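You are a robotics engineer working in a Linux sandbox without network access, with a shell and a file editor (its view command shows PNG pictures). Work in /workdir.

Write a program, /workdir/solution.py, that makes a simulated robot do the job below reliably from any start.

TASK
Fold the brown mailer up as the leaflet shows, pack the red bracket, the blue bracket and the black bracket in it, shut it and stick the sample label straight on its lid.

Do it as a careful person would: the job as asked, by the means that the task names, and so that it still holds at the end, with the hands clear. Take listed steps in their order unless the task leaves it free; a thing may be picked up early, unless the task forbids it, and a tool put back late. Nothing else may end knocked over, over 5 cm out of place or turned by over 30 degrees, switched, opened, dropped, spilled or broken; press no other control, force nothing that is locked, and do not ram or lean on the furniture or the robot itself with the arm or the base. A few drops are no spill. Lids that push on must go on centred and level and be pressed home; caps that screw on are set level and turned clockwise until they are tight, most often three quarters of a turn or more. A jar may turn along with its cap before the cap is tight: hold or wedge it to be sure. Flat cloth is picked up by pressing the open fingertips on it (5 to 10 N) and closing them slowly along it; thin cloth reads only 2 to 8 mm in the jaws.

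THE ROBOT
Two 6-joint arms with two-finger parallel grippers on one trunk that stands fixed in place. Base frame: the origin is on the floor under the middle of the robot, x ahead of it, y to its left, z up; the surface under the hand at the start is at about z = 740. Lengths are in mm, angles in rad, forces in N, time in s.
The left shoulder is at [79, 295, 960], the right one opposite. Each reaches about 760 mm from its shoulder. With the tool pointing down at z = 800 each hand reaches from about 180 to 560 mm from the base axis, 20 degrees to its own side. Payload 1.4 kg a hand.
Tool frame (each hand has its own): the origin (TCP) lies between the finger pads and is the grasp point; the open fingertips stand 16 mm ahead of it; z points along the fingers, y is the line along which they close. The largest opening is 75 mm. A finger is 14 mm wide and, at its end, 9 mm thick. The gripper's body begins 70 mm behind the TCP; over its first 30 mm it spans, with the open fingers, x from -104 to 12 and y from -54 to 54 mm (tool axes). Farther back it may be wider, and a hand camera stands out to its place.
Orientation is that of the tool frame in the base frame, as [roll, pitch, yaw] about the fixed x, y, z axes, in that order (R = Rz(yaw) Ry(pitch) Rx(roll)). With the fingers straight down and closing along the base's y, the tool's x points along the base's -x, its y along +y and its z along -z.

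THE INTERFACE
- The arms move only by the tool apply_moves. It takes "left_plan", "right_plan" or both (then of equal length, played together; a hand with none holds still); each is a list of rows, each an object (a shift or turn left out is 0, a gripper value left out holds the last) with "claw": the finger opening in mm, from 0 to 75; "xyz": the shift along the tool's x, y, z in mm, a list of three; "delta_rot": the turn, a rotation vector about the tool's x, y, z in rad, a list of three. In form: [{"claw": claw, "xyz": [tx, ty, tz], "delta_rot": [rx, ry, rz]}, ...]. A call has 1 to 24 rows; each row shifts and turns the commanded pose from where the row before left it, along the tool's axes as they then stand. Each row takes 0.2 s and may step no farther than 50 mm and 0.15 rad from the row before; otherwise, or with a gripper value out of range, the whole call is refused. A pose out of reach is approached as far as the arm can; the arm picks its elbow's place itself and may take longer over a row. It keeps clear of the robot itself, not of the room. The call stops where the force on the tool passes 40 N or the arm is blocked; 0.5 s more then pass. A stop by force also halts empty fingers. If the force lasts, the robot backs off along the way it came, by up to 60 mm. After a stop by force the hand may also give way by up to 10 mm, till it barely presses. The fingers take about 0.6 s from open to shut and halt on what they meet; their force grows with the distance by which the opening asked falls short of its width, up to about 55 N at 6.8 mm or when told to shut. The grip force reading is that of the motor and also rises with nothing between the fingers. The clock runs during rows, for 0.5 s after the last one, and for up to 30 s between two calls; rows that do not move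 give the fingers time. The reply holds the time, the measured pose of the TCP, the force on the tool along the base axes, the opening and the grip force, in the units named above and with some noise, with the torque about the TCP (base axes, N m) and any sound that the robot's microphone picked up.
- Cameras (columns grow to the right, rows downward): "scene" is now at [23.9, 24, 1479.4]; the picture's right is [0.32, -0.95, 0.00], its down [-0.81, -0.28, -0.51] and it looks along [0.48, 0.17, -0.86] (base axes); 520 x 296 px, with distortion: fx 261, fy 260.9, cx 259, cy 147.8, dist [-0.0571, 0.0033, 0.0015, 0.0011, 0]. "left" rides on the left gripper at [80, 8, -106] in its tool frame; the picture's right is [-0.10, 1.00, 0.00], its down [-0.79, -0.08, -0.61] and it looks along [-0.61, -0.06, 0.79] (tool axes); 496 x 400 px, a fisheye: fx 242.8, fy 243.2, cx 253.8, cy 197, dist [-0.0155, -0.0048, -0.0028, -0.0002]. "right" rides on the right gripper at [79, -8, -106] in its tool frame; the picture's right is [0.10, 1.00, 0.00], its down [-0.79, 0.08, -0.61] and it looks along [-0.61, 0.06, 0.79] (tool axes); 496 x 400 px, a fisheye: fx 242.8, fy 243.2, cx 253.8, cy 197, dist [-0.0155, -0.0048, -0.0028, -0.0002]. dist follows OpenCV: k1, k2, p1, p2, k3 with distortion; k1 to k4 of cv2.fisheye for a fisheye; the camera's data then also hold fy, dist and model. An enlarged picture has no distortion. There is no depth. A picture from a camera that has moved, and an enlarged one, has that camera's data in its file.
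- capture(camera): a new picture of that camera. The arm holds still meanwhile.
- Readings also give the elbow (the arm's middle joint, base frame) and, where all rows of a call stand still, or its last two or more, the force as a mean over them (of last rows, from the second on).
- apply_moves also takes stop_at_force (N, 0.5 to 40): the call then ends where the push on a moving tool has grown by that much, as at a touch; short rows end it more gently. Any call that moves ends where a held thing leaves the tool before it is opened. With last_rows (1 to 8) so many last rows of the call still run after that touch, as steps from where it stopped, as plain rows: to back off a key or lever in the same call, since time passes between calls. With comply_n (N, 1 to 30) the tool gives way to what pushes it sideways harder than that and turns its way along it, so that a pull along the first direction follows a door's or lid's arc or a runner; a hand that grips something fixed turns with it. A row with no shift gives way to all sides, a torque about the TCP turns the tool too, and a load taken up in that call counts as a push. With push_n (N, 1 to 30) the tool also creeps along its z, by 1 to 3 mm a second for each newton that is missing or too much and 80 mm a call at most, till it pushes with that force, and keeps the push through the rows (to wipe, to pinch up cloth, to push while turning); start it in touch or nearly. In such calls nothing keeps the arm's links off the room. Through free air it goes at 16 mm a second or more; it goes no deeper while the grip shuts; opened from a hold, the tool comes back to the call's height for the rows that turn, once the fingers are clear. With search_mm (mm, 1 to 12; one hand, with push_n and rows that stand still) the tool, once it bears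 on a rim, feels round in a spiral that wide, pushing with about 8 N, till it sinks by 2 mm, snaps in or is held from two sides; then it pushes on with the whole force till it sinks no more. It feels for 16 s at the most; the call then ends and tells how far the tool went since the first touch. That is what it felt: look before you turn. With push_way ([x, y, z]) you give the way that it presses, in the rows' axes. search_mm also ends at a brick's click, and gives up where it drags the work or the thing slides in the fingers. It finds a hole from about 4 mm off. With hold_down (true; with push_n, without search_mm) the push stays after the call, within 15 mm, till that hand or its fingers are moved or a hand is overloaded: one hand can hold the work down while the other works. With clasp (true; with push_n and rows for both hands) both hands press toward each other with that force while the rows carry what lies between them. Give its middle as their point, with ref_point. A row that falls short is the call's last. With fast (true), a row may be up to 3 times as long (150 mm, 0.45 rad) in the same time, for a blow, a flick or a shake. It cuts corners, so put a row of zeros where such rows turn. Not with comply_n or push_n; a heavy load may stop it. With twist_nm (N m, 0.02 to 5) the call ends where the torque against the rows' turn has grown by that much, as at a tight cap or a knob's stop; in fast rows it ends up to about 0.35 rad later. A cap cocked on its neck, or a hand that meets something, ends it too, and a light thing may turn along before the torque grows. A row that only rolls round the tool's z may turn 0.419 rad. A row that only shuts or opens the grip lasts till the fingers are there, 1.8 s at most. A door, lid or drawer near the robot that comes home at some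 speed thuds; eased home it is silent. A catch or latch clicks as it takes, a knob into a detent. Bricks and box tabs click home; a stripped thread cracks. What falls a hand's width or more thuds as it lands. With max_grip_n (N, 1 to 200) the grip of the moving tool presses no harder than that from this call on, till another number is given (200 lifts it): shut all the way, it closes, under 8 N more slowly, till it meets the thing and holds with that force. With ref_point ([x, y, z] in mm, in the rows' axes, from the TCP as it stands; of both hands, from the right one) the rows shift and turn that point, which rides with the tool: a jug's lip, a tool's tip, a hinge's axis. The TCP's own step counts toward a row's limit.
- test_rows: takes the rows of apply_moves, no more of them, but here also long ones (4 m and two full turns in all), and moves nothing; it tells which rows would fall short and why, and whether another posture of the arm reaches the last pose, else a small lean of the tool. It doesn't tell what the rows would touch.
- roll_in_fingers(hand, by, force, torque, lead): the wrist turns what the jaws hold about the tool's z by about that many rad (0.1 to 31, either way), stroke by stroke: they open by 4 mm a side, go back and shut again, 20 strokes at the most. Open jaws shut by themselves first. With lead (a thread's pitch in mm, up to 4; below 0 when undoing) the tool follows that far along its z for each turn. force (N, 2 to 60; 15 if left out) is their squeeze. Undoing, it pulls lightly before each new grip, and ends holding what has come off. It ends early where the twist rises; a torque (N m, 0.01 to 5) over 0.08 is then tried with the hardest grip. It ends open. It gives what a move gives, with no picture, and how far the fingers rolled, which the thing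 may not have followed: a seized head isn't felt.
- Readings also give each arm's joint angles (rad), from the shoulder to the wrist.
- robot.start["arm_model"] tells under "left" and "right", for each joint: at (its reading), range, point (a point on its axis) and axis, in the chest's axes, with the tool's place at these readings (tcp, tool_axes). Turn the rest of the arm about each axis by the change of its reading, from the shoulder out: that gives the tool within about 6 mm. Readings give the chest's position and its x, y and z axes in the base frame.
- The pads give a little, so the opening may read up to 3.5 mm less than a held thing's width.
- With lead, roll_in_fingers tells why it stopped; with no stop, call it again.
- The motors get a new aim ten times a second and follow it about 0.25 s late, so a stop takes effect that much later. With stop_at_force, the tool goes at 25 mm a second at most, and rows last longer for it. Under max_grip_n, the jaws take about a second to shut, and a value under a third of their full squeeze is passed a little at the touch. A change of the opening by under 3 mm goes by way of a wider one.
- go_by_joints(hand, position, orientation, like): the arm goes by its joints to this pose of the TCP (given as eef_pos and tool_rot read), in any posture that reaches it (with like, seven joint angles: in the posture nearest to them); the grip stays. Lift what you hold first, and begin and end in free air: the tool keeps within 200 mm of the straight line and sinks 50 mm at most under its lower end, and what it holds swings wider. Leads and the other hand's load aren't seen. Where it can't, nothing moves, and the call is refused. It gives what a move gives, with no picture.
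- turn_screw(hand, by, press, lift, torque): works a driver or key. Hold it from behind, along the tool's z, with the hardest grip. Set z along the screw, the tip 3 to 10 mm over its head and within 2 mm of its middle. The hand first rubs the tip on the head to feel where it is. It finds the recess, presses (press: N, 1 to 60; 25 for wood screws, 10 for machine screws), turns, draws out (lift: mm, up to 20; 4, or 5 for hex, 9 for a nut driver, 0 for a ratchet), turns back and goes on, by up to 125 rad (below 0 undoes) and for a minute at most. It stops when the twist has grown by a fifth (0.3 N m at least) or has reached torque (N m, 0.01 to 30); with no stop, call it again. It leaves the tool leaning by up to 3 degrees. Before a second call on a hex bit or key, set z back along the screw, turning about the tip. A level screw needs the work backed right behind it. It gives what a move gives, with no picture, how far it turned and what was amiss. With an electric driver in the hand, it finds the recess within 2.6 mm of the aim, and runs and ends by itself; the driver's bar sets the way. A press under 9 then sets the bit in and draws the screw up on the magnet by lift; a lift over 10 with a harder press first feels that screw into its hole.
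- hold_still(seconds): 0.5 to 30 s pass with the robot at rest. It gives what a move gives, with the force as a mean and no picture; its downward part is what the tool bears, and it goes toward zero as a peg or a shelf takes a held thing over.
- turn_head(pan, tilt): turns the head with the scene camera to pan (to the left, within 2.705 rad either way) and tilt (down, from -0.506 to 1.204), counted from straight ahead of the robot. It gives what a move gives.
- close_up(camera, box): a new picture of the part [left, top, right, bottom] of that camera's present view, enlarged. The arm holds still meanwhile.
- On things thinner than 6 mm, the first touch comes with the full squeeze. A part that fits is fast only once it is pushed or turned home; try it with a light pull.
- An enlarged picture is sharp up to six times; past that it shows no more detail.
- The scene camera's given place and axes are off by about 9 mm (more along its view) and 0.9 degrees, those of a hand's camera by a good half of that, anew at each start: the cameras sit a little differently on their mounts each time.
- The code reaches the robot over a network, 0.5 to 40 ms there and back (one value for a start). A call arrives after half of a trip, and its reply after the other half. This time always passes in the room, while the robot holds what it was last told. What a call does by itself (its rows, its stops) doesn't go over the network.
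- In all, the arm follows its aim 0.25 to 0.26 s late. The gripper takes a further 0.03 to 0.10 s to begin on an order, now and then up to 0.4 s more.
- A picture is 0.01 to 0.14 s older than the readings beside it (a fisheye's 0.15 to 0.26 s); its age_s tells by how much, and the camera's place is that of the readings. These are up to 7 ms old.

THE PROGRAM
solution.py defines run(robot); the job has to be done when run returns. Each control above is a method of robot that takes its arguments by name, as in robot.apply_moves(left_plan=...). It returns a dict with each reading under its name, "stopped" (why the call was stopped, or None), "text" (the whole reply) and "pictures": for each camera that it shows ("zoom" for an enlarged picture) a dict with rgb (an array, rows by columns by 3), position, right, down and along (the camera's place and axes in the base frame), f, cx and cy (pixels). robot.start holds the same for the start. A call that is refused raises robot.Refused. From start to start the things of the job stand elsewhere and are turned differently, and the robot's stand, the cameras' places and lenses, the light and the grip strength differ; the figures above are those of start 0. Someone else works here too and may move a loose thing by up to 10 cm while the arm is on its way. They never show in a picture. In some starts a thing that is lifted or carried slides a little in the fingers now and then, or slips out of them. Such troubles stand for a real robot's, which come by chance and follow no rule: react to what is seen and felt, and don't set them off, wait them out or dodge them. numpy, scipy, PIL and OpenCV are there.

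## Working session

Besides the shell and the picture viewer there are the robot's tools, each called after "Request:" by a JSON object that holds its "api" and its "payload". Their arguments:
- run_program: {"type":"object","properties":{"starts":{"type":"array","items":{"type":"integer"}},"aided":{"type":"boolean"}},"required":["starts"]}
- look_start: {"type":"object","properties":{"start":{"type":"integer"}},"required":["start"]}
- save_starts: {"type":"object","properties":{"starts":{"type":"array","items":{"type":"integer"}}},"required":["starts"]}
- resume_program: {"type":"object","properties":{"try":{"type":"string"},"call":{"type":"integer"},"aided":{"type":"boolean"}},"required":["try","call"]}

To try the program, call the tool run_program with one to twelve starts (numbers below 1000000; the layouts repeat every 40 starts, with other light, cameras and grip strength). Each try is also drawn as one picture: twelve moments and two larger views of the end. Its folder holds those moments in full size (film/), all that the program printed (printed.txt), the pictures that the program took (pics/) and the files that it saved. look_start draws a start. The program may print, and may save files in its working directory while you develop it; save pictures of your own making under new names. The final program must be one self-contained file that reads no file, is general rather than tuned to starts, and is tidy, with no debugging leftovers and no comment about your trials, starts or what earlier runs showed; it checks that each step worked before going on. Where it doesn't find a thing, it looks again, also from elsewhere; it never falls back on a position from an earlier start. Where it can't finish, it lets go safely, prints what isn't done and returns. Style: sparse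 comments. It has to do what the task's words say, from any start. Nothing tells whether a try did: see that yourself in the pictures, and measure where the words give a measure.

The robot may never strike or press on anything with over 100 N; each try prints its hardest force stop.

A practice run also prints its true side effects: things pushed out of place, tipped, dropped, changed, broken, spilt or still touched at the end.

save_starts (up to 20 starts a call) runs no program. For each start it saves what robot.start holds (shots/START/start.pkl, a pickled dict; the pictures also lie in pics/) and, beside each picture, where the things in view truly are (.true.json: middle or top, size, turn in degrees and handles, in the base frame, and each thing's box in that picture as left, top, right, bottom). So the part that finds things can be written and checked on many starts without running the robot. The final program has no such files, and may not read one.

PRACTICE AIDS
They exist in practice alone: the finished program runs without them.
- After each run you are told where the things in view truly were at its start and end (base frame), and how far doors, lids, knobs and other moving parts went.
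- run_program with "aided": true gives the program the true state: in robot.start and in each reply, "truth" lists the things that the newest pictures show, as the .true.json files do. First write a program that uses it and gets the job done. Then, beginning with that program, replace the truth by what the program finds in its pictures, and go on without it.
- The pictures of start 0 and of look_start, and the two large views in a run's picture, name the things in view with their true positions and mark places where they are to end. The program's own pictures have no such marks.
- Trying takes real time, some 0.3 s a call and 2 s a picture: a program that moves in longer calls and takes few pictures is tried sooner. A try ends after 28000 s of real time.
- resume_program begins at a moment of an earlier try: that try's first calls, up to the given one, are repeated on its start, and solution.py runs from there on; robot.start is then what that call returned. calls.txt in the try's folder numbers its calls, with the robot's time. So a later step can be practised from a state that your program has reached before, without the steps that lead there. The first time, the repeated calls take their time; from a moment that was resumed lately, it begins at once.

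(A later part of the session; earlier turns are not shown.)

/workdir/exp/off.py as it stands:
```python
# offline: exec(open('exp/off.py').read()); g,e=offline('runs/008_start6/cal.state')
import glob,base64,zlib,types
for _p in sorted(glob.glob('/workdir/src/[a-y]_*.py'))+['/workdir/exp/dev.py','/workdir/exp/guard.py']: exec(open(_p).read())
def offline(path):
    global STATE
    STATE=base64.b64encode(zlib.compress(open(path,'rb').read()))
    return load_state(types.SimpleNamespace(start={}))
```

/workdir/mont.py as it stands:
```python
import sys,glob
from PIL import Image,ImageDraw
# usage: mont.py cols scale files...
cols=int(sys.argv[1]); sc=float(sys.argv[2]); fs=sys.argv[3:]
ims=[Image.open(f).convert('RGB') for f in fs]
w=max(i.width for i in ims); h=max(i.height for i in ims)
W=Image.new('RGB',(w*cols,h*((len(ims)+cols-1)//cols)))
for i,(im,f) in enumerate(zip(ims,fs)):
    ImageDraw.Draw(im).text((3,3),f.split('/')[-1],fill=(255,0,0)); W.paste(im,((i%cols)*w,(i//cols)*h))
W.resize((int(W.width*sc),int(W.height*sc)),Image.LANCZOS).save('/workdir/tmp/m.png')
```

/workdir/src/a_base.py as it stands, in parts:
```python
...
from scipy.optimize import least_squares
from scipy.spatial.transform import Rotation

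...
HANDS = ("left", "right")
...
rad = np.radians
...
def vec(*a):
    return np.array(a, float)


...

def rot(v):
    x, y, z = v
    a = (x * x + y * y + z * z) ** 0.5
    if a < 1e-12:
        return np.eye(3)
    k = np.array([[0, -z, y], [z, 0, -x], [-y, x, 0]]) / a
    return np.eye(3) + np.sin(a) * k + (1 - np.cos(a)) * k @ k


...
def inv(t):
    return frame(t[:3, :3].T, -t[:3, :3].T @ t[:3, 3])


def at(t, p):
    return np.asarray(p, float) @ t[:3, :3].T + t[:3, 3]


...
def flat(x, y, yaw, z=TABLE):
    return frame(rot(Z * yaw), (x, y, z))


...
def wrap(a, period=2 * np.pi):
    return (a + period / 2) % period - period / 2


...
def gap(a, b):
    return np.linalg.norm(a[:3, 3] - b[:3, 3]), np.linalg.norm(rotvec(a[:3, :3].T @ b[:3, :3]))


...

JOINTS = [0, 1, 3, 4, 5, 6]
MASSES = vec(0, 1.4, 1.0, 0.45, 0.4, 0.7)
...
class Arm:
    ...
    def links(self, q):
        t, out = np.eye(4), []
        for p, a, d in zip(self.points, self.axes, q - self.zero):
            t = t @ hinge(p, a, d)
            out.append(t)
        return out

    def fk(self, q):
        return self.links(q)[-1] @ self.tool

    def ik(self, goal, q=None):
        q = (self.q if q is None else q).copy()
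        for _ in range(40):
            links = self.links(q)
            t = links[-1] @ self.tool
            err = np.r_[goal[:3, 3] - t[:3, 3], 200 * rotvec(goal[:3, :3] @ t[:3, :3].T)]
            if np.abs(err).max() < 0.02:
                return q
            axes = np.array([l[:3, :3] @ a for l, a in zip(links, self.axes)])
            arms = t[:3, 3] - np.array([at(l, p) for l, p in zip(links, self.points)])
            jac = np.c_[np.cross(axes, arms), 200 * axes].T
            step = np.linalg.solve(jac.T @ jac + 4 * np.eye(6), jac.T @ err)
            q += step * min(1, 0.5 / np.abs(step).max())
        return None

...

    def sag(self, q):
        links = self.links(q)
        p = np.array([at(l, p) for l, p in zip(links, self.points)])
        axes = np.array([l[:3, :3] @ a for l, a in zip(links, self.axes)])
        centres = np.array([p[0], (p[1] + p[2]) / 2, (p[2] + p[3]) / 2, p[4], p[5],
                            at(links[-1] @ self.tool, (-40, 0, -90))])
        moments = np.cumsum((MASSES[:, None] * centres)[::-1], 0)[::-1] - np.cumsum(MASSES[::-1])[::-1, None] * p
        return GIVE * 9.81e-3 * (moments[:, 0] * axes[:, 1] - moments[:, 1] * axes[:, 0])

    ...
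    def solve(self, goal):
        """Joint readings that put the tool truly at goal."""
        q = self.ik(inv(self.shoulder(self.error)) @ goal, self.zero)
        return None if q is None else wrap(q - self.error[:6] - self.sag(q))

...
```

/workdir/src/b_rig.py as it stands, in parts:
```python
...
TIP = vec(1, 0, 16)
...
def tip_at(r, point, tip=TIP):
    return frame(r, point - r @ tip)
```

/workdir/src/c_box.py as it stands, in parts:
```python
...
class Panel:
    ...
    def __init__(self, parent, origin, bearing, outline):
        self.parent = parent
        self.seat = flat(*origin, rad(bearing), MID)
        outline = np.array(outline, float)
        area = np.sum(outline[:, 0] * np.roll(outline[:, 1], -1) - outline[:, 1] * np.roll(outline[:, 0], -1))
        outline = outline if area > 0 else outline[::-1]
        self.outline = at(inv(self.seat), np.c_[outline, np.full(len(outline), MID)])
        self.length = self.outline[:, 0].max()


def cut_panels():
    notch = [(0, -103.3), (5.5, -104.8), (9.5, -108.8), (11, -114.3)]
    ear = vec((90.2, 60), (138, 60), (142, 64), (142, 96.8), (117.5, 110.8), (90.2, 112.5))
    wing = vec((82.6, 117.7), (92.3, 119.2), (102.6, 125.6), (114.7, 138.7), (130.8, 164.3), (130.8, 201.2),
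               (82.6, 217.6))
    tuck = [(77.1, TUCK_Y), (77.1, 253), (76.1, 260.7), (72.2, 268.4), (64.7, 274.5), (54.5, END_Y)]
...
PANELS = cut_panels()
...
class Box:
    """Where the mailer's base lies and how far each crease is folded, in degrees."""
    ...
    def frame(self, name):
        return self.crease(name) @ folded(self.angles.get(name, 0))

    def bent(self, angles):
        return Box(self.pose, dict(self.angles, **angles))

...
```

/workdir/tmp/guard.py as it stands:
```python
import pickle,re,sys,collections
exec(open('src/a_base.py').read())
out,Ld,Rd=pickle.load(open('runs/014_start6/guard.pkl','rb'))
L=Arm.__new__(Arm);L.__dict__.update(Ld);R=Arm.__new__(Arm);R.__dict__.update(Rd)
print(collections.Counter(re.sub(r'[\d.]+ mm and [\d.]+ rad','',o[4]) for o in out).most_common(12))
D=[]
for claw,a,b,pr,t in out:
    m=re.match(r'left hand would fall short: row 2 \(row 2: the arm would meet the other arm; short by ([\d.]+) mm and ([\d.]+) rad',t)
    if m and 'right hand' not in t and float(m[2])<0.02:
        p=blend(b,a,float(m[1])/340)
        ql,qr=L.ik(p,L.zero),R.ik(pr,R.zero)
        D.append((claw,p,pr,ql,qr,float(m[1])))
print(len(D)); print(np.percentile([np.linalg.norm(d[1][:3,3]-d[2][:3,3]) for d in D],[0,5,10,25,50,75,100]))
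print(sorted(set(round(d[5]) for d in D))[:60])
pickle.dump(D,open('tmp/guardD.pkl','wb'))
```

Request:
{"api": "resume_program", "payload": {"try": "041_start6", "call": 201, "aided": true}}

```text
start 6: the program crashed; ended at 220 s after 6 calls; force stops 0; side effects: sample box front is still touched; picture: runs/042_start6/film.png
truly, at the start (base frame, mm): brown mailer middle [451.0, 53.0, 741.0], turned -86.0 degrees; red bracket middle [473.0, -246.0, 758.0], turned -1.0 degrees; brown mailer inside top [455.0, 53.0, 743.0], turned -86.0 degrees; blue bracket middle [364.0, -201.0, 758.0], turned 106.0 degrees; black bracket middle [401.0, -269.0, 758.0], turned -48.0 degrees; sample label middle [614.0, -165.0, 815.0], turned -74.0 degrees; brown mailer front wall middle [367.0, 46.0, 741.0], turned to 0.0 degrees (shut 90.0, open 0.0); brown mailer right front ear middle [376.0, -68.0, 741.0], turned to -0.0 degrees (shut 90.0, open 0.0); brown mailer right inner wall middle [466.0, -134.0, 741.0], turned to 0.0 degrees (shut 90.0, open 0.0); brown mailer left front ear middle [359.0, 161.0, 741.0], turned to -0.0 degrees (shut 90.0, open 0.0); pallet bracket middle [420.0, -373.0, 762.0], turned -93.0 degrees; brown mailer right wall top middle [463.0, -102.0, 741.0], turned to 0.0 degrees (shut 90.0, open 0.0); brown mailer right outer wall middle [461.0, -70.0, 741.0], turned to -0.0 degrees (shut 90.0, open 0.0); pallet bracket middle [420.0, -427.0, 762.0], turned -90.0 degrees; brown mailer left outer wall middle [442.0, 175.0, 741.0], turned to -0.0 degrees (shut 90.0, open 0.0); pallet bracket middle [520.0, -373.0, 762.0], turned -88.0 degrees
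truly, at the end (base frame, mm): brown mailer middle [466.0, 204.0, 823.0], turned -25.0 degrees; red bracket middle [473.0, -246.0, 758.0], turned -1.0 degrees; brown mailer inside top [468.0, 208.0, 823.0], turned -25.0 degrees; blue bracket middle [364.0, -201.0, 758.0], turned 106.0 degrees; black bracket middle [401.0, -269.0, 758.0], turned -48.0 degrees; sample label middle [614.0, -165.0, 815.0], turned -74.0 degrees; brown mailer front wall middle [445.0, 156.0, 874.0], turned to 66.1 degrees (shut 90.0, open 0.0); brown mailer left front ear middle [341.0, 204.0, 876.0], turned to -0.0 degrees (shut 90.0, open 0.0); brown mailer left outer wall middle [355.0, 256.0, 826.0], turned to 0.3 degrees (shut 90.0, open 0.0); brown mailer right front ear middle [549.0, 107.0, 870.0], turned to -0.0 degrees (shut 90.0, open 0.0); brown mailer left wall top middle [326.0, 270.0, 827.0], turned to -0.0 degrees (shut 90.0, open 0.0); brown mailer right outer wall middle [577.0, 153.0, 820.0], turned to 0.3 degrees (shut 90.0, open 0.0); brown mailer back wall middle [499.0, 277.0, 792.0], turned to 4.3 degrees (shut 90.0, open 0.0); brown mailer left inner wall middle [297.0, 283.0, 828.0], turned to -0.0 degrees (shut 90.0, open 0.0); brown mailer left back ear middle [395.0, 324.0, 796.0], turned to 0.6 degrees (shut 90.0, open 0.0); brown mailer right wall top middle [607.0, 139.0, 819.0], turned to 0.0 degrees (shut 90.0, open 0.0)
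truly, parts that move: brown mailer front wall turns from 90 (shut) to 0 (open) degrees: 0 at the start, 0 to 86.5 on the way, 66.1 at the end; brown mailer right front ear turns from 90 (shut) to 0 (open) degrees: -0 at the start, -0 to -0 on the way, -0 at the end; brown mailer right inner wall turns from 90 (shut) to 0 (open) degrees: 0 at the start, 0 to 0 on the way, 0 at the end; brown mailer left front ear turns from 90 (shut) to 0 (open) degrees: -0 at the start, -0 to -0 on the way, -0 at the end; brown mailer right wall top turns from 90 (shut) to 0 (open) degrees: 0 at the start, -0.1 to 0 on the way, 0 at the end; brown mailer right outer wall turns from 90 (shut) to 0 (open) degrees: -0 at the start, -0 to 0.3 on the way, 0.3 at the end; brown mailer left outer wall turns from 90 (shut) to 0 (open) degrees: -0 at the start, -0 to 0.4 on the way, 0.3 at the end; brown mailer left wall top turns from 90 (shut) to 0 (open) degrees: -0 at the start, -0 to -0 on the way, -0 at the end
[421.79 106.22] 335.46024463924266 799.5870456828059
[[ -0.    -0.    -1.    58.09]
 [ -1.     0.     0.   -22.7 ]
 [  0.     1.    -0.     0.  ]
 [  0.     0.     0.     1.  ]]
[np.float64(0.61), np.float64(0.55), np.float64(0.49), np.float64(0.44), np.float64(0.39), np.float64(0.34), np.float64(0.3), np.float64(0.27), np.float64(0.26), np.float64(0.25), np.float64(0.19), np.float64(0.1), np.float64(-0.07), -1.0, -1.0, -1.0, -1.0, -1.0]
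  45      2.3 54.2 [-0.5 -0.9 -0.6] 4.9 (435 135 -25 t17) front=71 back=4
  70      2.3 54.3 [ 2.2 -1.2  0.6] 4.0 (451 171 -25 t21) front=67 back=4
  90      2.3 53.8 [-0.9 -1.4 -1.6] 3.2 (468 205 -25 t23) front=66 back=4
Traceback (most recent call last):
  File "solution.py", line 796, in run
    g.move(step=12,left=way(last,b),rest=1); last=b; st(b)
    ~~~~~~^^^^^^^^^^^^^^^^^^^^^^^^^^^^^^^^^
  File "solution.py", line 305, in move
    paths[hand] += [(self[hand].order(blend(a, b, s)), ca + s * (cb - ca))
                     ~~~~~~~~~~~~~~~~^^^^^^^^^^^^^^^^
  File "solution.py", line 179, in order
    raise Failed("a pose is out of the %s arm's reach" % self.hand)
<run_path>.Failed: a pose is out of the left arm's reach
```

```bash
cd /workdir
cat > tmp/k.py <<'EOF'
exec(open('/workdir/exp/off.py').read()); g,e=offline('runs/008_start6/cal.state')
np.set_printoptions(precision=3)
for h in HANDS:
    A=g[h]; L=A.links(np.zeros(6))
    print(h); print(np.array([at(l,p) for l,p in zip(L,A.points)])); print(np.array([l[:3,:3]@a for l,a in zip(L,A.axes)])); print(A.fk(np.zeros(6))); print(A.limits.T, A.error)
EOF
python3 tmp/k.py; cat tmp/col.py | head -40
```

```text
left
[[  60.     300.     919.1  ]
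 [  80.026  299.959  960.   ]
 [  80.016  300.022 1224.02 ]
 [  20.084  300.003 1469.067]
 [ -19.354  299.998 1543.058]
 [  20.111  264.68  1543.079]]
[[ 0.  0. -1.]
 [ 0.  1. -0.]
 [ 0.  1. -0.]
 [ 0.  1. -0.]
 [-1.  0.  0.]
 [ 0.  1.  0.]]
[[   1.       0.      -0.      64.067]
 [  -0.      -0.      -1.     133.695]
 [  -0.       1.      -0.    1543.079]
 [   0.       0.       0.       1.   ]]
[[-2.583 -1.536  0.035 -1.536  0.035 -2.059]
 [ 3.019  2.059  3.054  1.536  3.107  2.059]] [ 0.008 -0.    -0.001 -0.019  0.033  0.043 -2.643  0.035  0.158  0.001 -0.013]
right
[[  60.    -300.     919.1  ]
 [  79.988 -300.011  960.   ]
 [  79.95  -300.012 1224.026]
 [  19.931 -300.026 1469.038]
 [ -19.621 -300.05  1543.067]
 [  19.906 -264.781 1543.028]]
[[ 0.  0.  1.]
 [-0.  1. -0.]
 [-0.  1. -0.]
 [-0.  1. -0.]
 [ 1.  0.  0.]
 [-0.  1.  0.]]
[[   1.       0.      -0.      63.944]
 [   0.       0.       1.    -133.792]
 [   0.      -1.       0.    1543.002]
 [   0.       0.       0.       1.   ]]
[[-2.583 -1.536  0.035 -1.536  0.035 -2.059]
 [ 3.019  2.059  3.054  1.536  3.107  2.059]] [-0.017  0.001 -0.007  0.02  -0.061 -0.063  5.29  -0.004 -3.618 -0.01  -0.017]
import sys,pickle,json
exec(open('src/a_base.py').read())
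np.set_printoptions(suppress=True,linewidth=200,precision=2)
for s in range(0,40,2):
    st=pickle.load(open(f'shots/{s}/start.pkl','rb')); row=[]
    for c in ['scene','left','right']:
        f=np.log(cv2.blur(st['pictures'][c]['rgb'].astype(np.float32),(3,3))+4); u=f[...,0]-f[...,1]; v=f[...,2]-f[...,1]; b=f[...,1]
        ok=(b>np.log(70))&(u<-.12)&(u>-.6)&(v<0.02)&(v>-.45)
        H,e1,e2=np.histogram2d(u[ok],v[ok],bins=[np.arange(-.6,-.1,.02),np.arange(-.45,.05,.02)])
        tu,tv=np.median(u[ok]),np.median(v[ok])
        k=(b>np.log(70))&(u-tu>.3)&(u-tu<.6)&(v-tv<-.05)&(v-tv>-.3)
        row.append(np.r_[tu,tv,np.exp(np.median(b[ok]))/100,np.median(u[k])-tu,np.median(v[k])-tv,np.exp(np.median(b[k]))/100])
    print(s,*row)
```

```bash
cd /workdir && python3 - <<'EOF'
s=open('src/a_base.py').read()
a=s.index("    def ik(self, goal, q=None):"); b=s.index("    def sag(self, q):")
s=s[:a]+'''    def ik(self, goal):
        """Joint angles for one pose or a stack of them; nan beyond reach."""
        x, y, z, p = np.moveaxis(goal[..., :3, :], -1, 0)
        wrist = p - WRIST[2] * -z - WRIST[0] * -x - self.points[0] * (1, 1, 0) - self.points[1] * Z
        bearing = np.arctan2(wrist[..., 1], wrist[..., 0])
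        out = np.stack([np.cos(bearing), np.sin(bearing), 0 * bearing], -1)
        pitch = np.arctan2(dot(z, out), z[..., 2]) % (2 * np.pi)
        r, h = dot(wrist, out) - 20 - 74 * np.sin(pitch), wrist[..., 2] - 74 * np.cos(pitch)
        upper, fore, crook = 264.0, np.hypot(60, 245), np.arctan2(60, 245)
        with np.errstate(invalid="ignore"):
            elbow = np.arccos((r * r + h * h - upper ** 2 - fore ** 2) / (2 * upper * fore))
        shoulder = np.arctan2(r, h) - np.arctan2(fore * np.sin(elbow), upper + fore * np.cos(elbow))
        across = np.cos(pitch)[..., None] * out - np.sin(pitch)[..., None] * Z
        return np.stack([-self.side * bearing, shoulder, elbow + crook, pitch - shoulder - elbow - crook,
                         np.arccos(np.clip(-self.side * dot(z, np.cross(Z, out)), -1, 1)),
                         self.side * np.arctan2(dot(y, across), dot(x, across))], -1)

    def margin(self, q):
        return np.nan_to_num(np.minimum(q - self.limits[:, 0], self.limits[:, 1] - q).min(-1), nan=-1)

'''+s[b:]
s=s.replace("p - WRIST[2] * -z - WRIST[0] * -x -","p + WRIST[0] * x + WRIST[2] * z -")
s=s.replace("JOINTS = [0","WRIST = vec(-44, 0, -166.3)\nJOINTS = [0")
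s=s.replace("def rot(v):","def dot(a, b):\n    return (a * b).sum(-1)\n\n\ndef rot(v):")
s=s.replace('''        q = self.ik(inv(self.shoulder(self.error)) @ goal, self.zero)
        return None if q is None else wrap(q - self.error[:6] - self.sag(q))''','''        q = self.ik(inv(self.shoulder(self.error)) @ goal)
        return q - self.error[:6] - (self.sag(q) if q.ndim == 1 else 0)''')
open('src/a_base.py','w').write(s)
EOF
cat > tmp/k.py <<'EOF'
exec(open('/workdir/exp/off.py').read()); g,e=offline('runs/008_start6/cal.state')
np.set_printoptions(precision=4)
rng=np.random.default_rng(0)
for h in HANDS:
    A=g[h]
    for k in range(4):
        q=np.array([0.2,0.5,1.5,0.6,1.5,0])+rng.uniform(-.8,.8,6)
        print(A.ik(A.fk(q))-q, gap(A.fk(A.ik(A.fk(q))),A.fk(q)))
EOF
python3 tmp/k.py
```

```text
[-0.      0.0002  0.0001 -0.0002 -0.0001  0.0001] (np.float64(0.09853277147059995), np.float64(0.0001595499680844152))
[ 0.0001  0.0002 -0.0001 -0.     -0.      0.0001] (np.float64(0.060983964811987264), np.float64(4.0837430222502204e-05))
[ 0.      0.      0.0002 -0.0002 -0.0001  0.    ] (np.float64(0.07114354012095654), np.float64(0.0001442809014181787))
[ 0.      0.0003 -0.0002 -0.     -0.0001  0.0001] (np.float64(0.09432655454921951), np.float64(0.00016446642881272098))
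[ 0.0003 -0.0002  0.0001 -0.     -0.0001  0.0002] (np.float64(0.05307488067945964), np.float64(0.00018918992034381346))
[ 0.0001 -0.0003  0.0002 -0.0001  0.0001  0.    ] (np.float64(0.07811518805749397), np.float64(0.0001723838836054155))
[ 0.0002 -0.0002  0.0002 -0.0001  0.      0.0001] (np.float64(0.041423671390426686), np.float64(0.00019158539899714576))
[ 0.0001 -0.0002 -0.0001  0.0002  0.0001  0.    ] (np.float64(0.10144879969120173), np.float64(0.00018923955810999692))
```

```bash
cd /workdir && ls runs/041_start6/pics runs/042_start6/pics runs/042_start6/film | head -60; python3 mont.py 2 1.5 $(ls runs/042_start6/pics/*scene.png | tail -3) $(ls runs/041_start6/pics/*scene.png | tail -1)
```

```text
runs/041_start6/pics:
218_left.json
218_left.png
219_left.json
219_left.png
222_left.json
222_left.png
224_left.json
224_left.png
226_left.json
226_left.png
231_left.json
231_left.png
233_left.json
233_left.png
234_scene.json
234_scene.png

runs/042_start6/film:
00_196s.png
01_208s.png
02_208s.png
03_213s.png
04_213s.png
05_217s.png
06_217s.png
07_219s.png
08_219s.png
09_220s.png
10_220s.png
11_220s.png

runs/042_start6/pics:
236_scene.json
236_scene.png
238_scene.json
238_scene.png
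240_scene.json
240_scene.png
242_scene.json
242_scene.png
```

View /workdir/tmp/m.png

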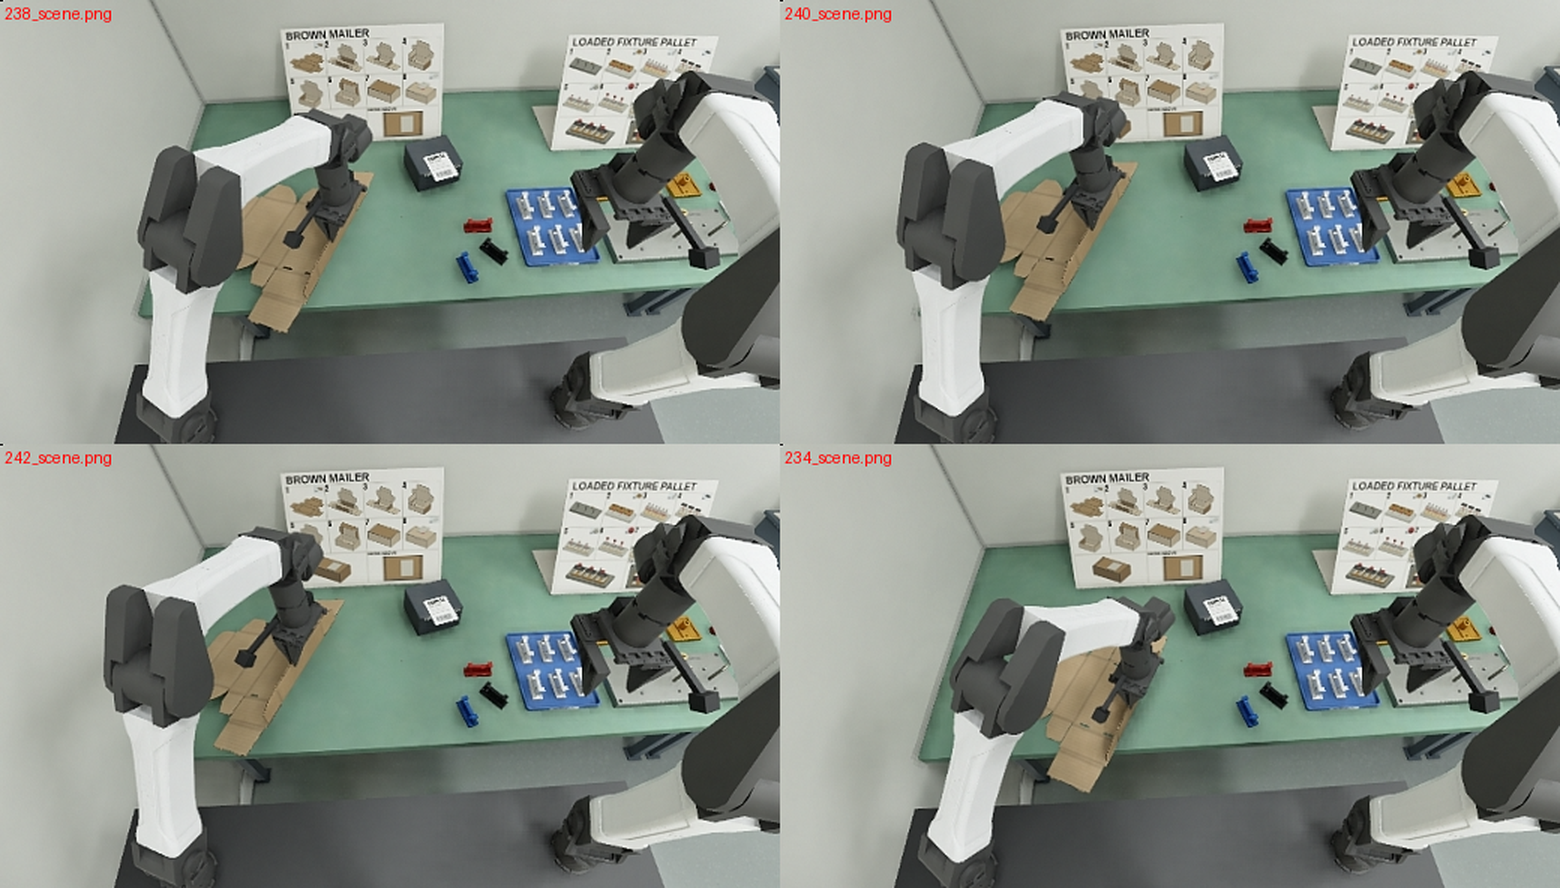

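```bash
cd /workdir
python3 - <<'EOF'
s=open('src/c_box.py').read()
s=s.replace('''        self.length = self.outline[:, 0].max()
''','''        self.length = self.outline[:, 0].max()
        corners = self.outline[:, :2].astype(np.float32)
        grid = np.mgrid[4:self.length:8, -96:97:8].reshape(2, -1).T
        inside = [p for p in grid if cv2.pointPolygonTest(corners, tuple(map(float, p)), True) > 3]
        rim = [a + (b - a) * s for a, b in zip(corners, np.roll(corners, -1, 0))
               for s in np.arange(0, 1, 1 / np.ceil(np.linalg.norm(b - a) / 6))]
        self.points = np.pad(np.array(rim + inside), ((0, 0), (0, 1)))
''')
s+='''
    def cloud(self, names=PANELS):
        return np.concatenate([at(self.frame(name), PANELS[name].points) for name in names])


# ---------------------------------------------------------------- the hand's bulk

class Block:
    """A convex piece of the hand, from its rectangular sections (z, x from, x to, y from, y to)."""

    def __init__(self, *sections):
        self.corners = np.array([(x, y, z) for z, x0, x1, y0, y1 in sections for x in (x0, x1) for y in (y0, y1)], float)
        self.faces = np.unique(ConvexHull(self.corners).equations.round(5), axis=0)

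    def distance(self, points):
        return (points @ self.faces[:, :3].T + self.faces[:, 3]).max(-1)


FINGER = [Block((16, -6, 8, 0, 9), (0, -18, 8, 0, 9), (-32, -45, 8, 0, 16)),
          Block((-32, -45, 8, 0, 16), (-50, -90, 8, 0, 26), (-66, -90, 8, 0, 28))]
BODY = [Block((-58, -92, 10, -44, 44), (-70, -104, 12, -54, 54), (-100, -104, 12, -56, 56), (-126, -100, 10, -56, 56)),
        Block((-96, 0, 100, -28, 28), (-140, 0, 108, -28, 28)),
        Block((-120, -80, -8, -36, 36), (-205, -84, -4, -40, 40))]


def hand_corners(claw):
    finger = np.concatenate([b.corners for b in FINGER]) + Y * claw / 2
    return np.concatenate([finger, finger * (1, -1, 1)] + [b.corners for b in BODY])


def room(pose, claw, cloud, fingers=True):
    """How far the hand stays from these points."""
    points = at(inv(pose), cloud)
    found = [b.distance(points).min() for b in BODY]
    if fingers:
        points[:, 1] = np.abs(points[:, 1]) - claw / 2
        found += [b.distance(points).min() for b in FINGER]
    return min(found)


def gripping(box, name, point, slant=0, flip=False):
    """The tool's pose with its tips closed on a point of a panel, slanted in its plane toward its y."""
    z = -vec(np.cos(rad(slant)), np.sin(rad(slant)), 0)
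    y = -Z if flip else Z
    return box.frame(name) @ tip_at(np.c_[np.cross(y, z), y, z], vec(*point, 0))
'''
open('src/c_box.py','w').write(s)
s=open('src/a_base.py').read()
s=s.replace("from scipy.spatial.transform","from scipy.spatial import ConvexHull\nfrom scipy.spatial.transform")
open('src/a_base.py','w').write(s)
EOF
cat >> exp/off.py <<'EOF'
def reachmap(A,poses,rs=range(260,621,30),yaws=range(-180,180,15),m=0.05):
    """poses in box frame (z from table). rows r of box centre, cols yaw relative to radial"""
    P=np.array(poses); print('     '+''.join('%-4d'%y if y%45==0 else '' if y%45==15 else '  ' for y in yaws))
    for r in rs:
        T=np.array([flat(60+r,A.side*300,rad(y)) for y in yaws])
        q=A.ik(T[:,None]@P); mg=A.margin(q); mg=np.where(q[...,2]>2.45,-1,mg).min(1)
        print('%4d '%r+''.join('# ' if v>m else '. ' for v in mg))
def audit(steps,held=()):
    for b,p,c in steps:
        rest=[n for n in PANELS if n not in held]
        d={n:min(room(p,c,b.cloud([n]),n not in held),99) for n in PANELS}
        w=min(d,key=d.get); u=-p[:3,2]
        print('  tilt %3.0f az %4.0f cam %4.0f tip %s floor %4.0f body %4.0f  %s %.0f'%(np.degrees(np.arccos(u[2])),np.degrees(np.arctan2(-u[1],-u[0])),np.degrees(np.arctan2(p[1,0],p[0,0])),at(p,TIP).round(),at(p,hand_corners(c))[:,2].min(),at(p,hand_corners(c)[48:])[:,2].min(),w,d[w]))
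EOF
cat > tmp/k.py <<'EOF'
exec(open('/workdir/exp/off.py').read()); g,e=offline('runs/008_start6/cal.state')
A=g['left']; B=Box(np.eye(4),{'front':88})
n='left back ear'; print(PANELS[n].outline[:,:2], PANELS[n].seat)
for lam in (40,50,60):
  for flip in (0,1):
    steps=[]
    for th,ep in [(0,55),(30,45),(60,25),(90,10),(120,0),(135,0),(145,0)]:
        b=B.bent({'back':th,n:ep}); steps.append((b,gripping(b,n,(34,-8),-(90-lam),flip),3))
    print('lam',lam,'flip',flip); audit(steps,[n])
    if flip==0 and lam==50 or flip==1 and lam==50: reachmap(A,[s[1] for s in steps])
EOF
python3 tmp/k.py
```

```text
[[  0.  -32.5]
 [ 27.3 -30.8]
 [ 51.8 -16.8]
 [ 51.8  16. ]
 [ 47.8  20. ]
 [  0.   20. ]] [[ -1.   -0.    0.  -90.2]
 [  0.   -1.    0.   80. ]
 [  0.    0.    1.    1.5]
 [  0.    0.    0.    1. ]]
lam 40 flip 0
  tilt  58 az  -64 cam   56 tip [-110.   88.   29.] floor   10 body   10  back 21
  tilt  39 az  -44 cam   57 tip [-114.   72.   38.] floor   31 body   67  back 21
  tilt  37 az  -14 cam   41 tip [-121.   60.   36.] floor   28 body   38  back 21
  tilt  40 az   10 cam   10 tip [-124.   51.   33.] floor   25 body   30  back 21
  tilt  48 az   31 cam  -23 tip [-124.   41.   29.] floor    0 body    0  left inner 12
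  tilt  57 az   40 cam  -31 tip [-124.   34.   24.] floor  -16 body  -16  left inner 4
  tilt  64 az   44 cam  -35 tip [-124.   31.   20.] floor  -26 body  -26  left inner -6
lam 40 flip 1
  tilt  58 az  -64 cam -124 tip [-110.   88.   29.] floor  -22 body  -22  left wing -6
  tilt  39 az  -44 cam -123 tip [-114.   72.   38.] floor   31 body   55  left wing -9
  tilt  37 az  -14 cam -139 tip [-121.   60.   36.] floor   28 body   72  left wing -15
  tilt  40 az   10 cam -170 tip [-124.   51.   33.] floor   28 body   55  left wing -17
  tilt  48 az   31 cam  157 tip [-124.   41.   29.] floor   20 body   34  left wing -17
  tilt  57 az   40 cam  149 tip [-124.   34.   24.] floor   13 body   20  left wing -17
  tilt  64 az   44 cam  145 tip [-124.   31.   20.] floor    8 body    9  left wing -17
lam 50 flip 0
  tilt  51 az  -56 cam   64 tip [-110.   88.   29.] floor   20 body   31  back 22
  tilt  38 az  -28 cam   63 tip [-114.   72.   38.] floor   32 body   69  back 22
  tilt  44 az   -3 cam   47 tip [-121.   60.   36.] floor   18 body   18  back 22
  tilt  50 az   10 cam   10 tip [-124.   51.   33.] floor    6 body    8  left inner 9
  tilt  56 az   23 cam  -31 tip [-124.   41.   29.] floor  -20 body  -20  left inner -0
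  tilt  63 az   31 cam  -40 tip [-124.   34.   24.] floor  -32 body  -32  left inner -5
  tilt  68 az   35 cam  -44 tip [-124.   31.   20.] floor  -39 body  -39  left inner -10
     -180  -135  -90   -45   0     45    90    135   
 260 . . . . . . . . . . . . . . . . . . . . . . . . 
 290 . . . . . . . . . . . . . . . . . . . . . . . . 
 320 . . . . . . . . . . . . . . . . . . . . . . . . 
 350 . . . . . . . . . . . . . . . . . . . . . . . . 
 380 . . . . . . . . . . . . . . . . . . . . . . . . 
 410 . . . . . . . . . . . . . . . . . . . . . . . . 
 440 . . . . . . . . . . . . . . . . . . . . . . . . 
 470 . . . . . . . . . . . . . . . . . . . . . . . . 
 500 . . . . . . . . . . . . . . . . . . . . . . . . 
 530 . . . . . . . . . . . . . . . . . . . . . . . . 
 560 . . . . . . . . . . . . . . . . . . . . . . . . 
 590 . . . . . . . . . . . . . . . . . . . . . . . . 
 620 . . . . . . . . . . . . . . . . . . . . . . . . 
lam 50 flip 1
  tilt  51 az  -56 cam -116 tip [-110.   88.   29.] floor   -3 body   -3  left wing 6
  tilt  38 az  -28 cam -117 tip [-114.   72.   38.] floor   32 body   69  left wing 1
  tilt  44 az   -3 cam -133 tip [-121.   60.   36.] floor   27 body   51  left wing -9
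  tilt  50 az   10 cam -170 tip [-124.   51.   33.] floor   28 body   29  left wing -6
  tilt  56 az   23 cam  149 tip [-124.   41.   29.] floor   11 body   11  left wing -4
  tilt  63 az   31 cam  140 tip [-124.   34.   24.] floor    1 body    1  left wing -4
  tilt  68 az   35 cam  136 tip [-124.   31.   20.] floor   -6 body   -6  left wing -4
     -180  -135  -90   -45   0     45    90    135   
 260 . . . . . . . . . . . . . . . . . . . . . . . . 
 290 . . . . . . . . . . . . . . . . . . . . . . . . 
 320 . . . . . . . . . . . . . . . . . . . . . . . . 
 350 . . . . . . . . . . . . . . . . . . . . . . . . 
 380 . . . . . . . . . . . . . . . . . . . . . . . . 
 410 . . . . . . . . . . . . . . . . . . . . . . . . 
 440 . . . . . . . . . . . . . . . . . . . . . . . . 
 470 . . . . . . . . . . . . . . . . . . . . . . . . 
 500 . . . . . . . . . . . . . . . . . . . . . . . . 
 530 . . . . . . . . . . . . . . . . . . . . . . . . 
 560 . . . . . . . . . . . . # # # . . . . . . . . . 
 590 . . . . . . . . . . . . # # # . . . . . . . . . 
 620 . . . . . . . . . . . . # # # . . . . . . . . . 
lam 60 flip 0
  tilt  45 az  -45 cam   72 tip [-110.   88.   29.] floor   20 body   52  back 23
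  tilt  39 az  -12 cam   69 tip [-114.   72.   38.] floor   31 body   57  back 23
  tilt  52 az    5 cam   54 tip [-121.   60.   36.] floor   -3 body   -3  left inner 8
  tilt  60 az   10 cam   10 tip [-124.   51.   33.] floor  -15 body  -15  left inner -8
  tilt  64 az   16 cam  -41 tip [-124.   41.   29.] floor  -40 body  -40  left inner -12
  tilt  69 az   22 cam  -51 tip [-124.   34.   24.] floor  -48 body  -48  left inner -11
  tilt  73 az   25 cam  -55 tip [-124.   31.   20.] floor  -52 body  -52  left inner -14
lam 60 flip 1
  tilt  45 az  -45 cam -108 tip [-110.   88.   29.] floor   16 body   16  left wing 22
  tilt  39 az  -12 cam -111 tip [-114.   72.   38.] floor   31 body   68  left wing 17
  tilt  52 az    5 cam -126 tip [-121.   60.   36.] floor   27 body   28  left wing 9
  tilt  60 az   10 cam -170 tip [-124.   51.   33.] floor    3 body    3  left wing 5
  tilt  64 az   16 cam  139 tip [-124.   41.   29.] floor  -11 body  -11  left wing 5
  tilt  69 az   22 cam  129 tip [-124.   34.   24.] floor  -17 body  -17  left wing 5
  tilt  73 az   25 cam  125 tip [-124.   31.   20.] floor  -20 body  -20  left inner -4
```

```bash
cd /workdir; ls; ls exp src runs | head -120; wc -l src/*.py
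```

```text
build.py
exp
mont.py
pics
runs
shots
solution.py
src
start0
tmp
exp:
dev.py
e10.py
e11.py
e12.py
e13.py
e14.py
e15.py
e16.py
e17.py
e18.py
e19.py
e2.py
e20.py
e21.py
e22.py
e23.py
e3.py
e4.py
e5.py
e6.py
e7.py
e8.py
e9.py
guard.py
off.py

runs:
003_start6
004_start6
005_start6
006_start6
007_start10
007_start38
007_start6
008_start6
009_start6
010_start6
011_start6
012_start6
013_start6
014_start6
015_start6
016_start6
017_start6
018_start6
019_start6
020_start6
021_start6
022_start6
023_start6
024_start6
025_start6
026_start6
027_start6
028_start6
029_start6
030_start6
031_start6
032_start6
033_start6
034_start6
035_start6
036_start6
037_start6
038_start6
039_start6
040_start6
041_start6
042_start6

src:
a_base.py
b_rig.py
c_box.py
d_see.py
e_cal.py
  229 src/a_base.py
  128 src/b_rig.py
  134 src/c_box.py
  144 src/d_see.py
  142 src/e_cal.py
  777 total
```

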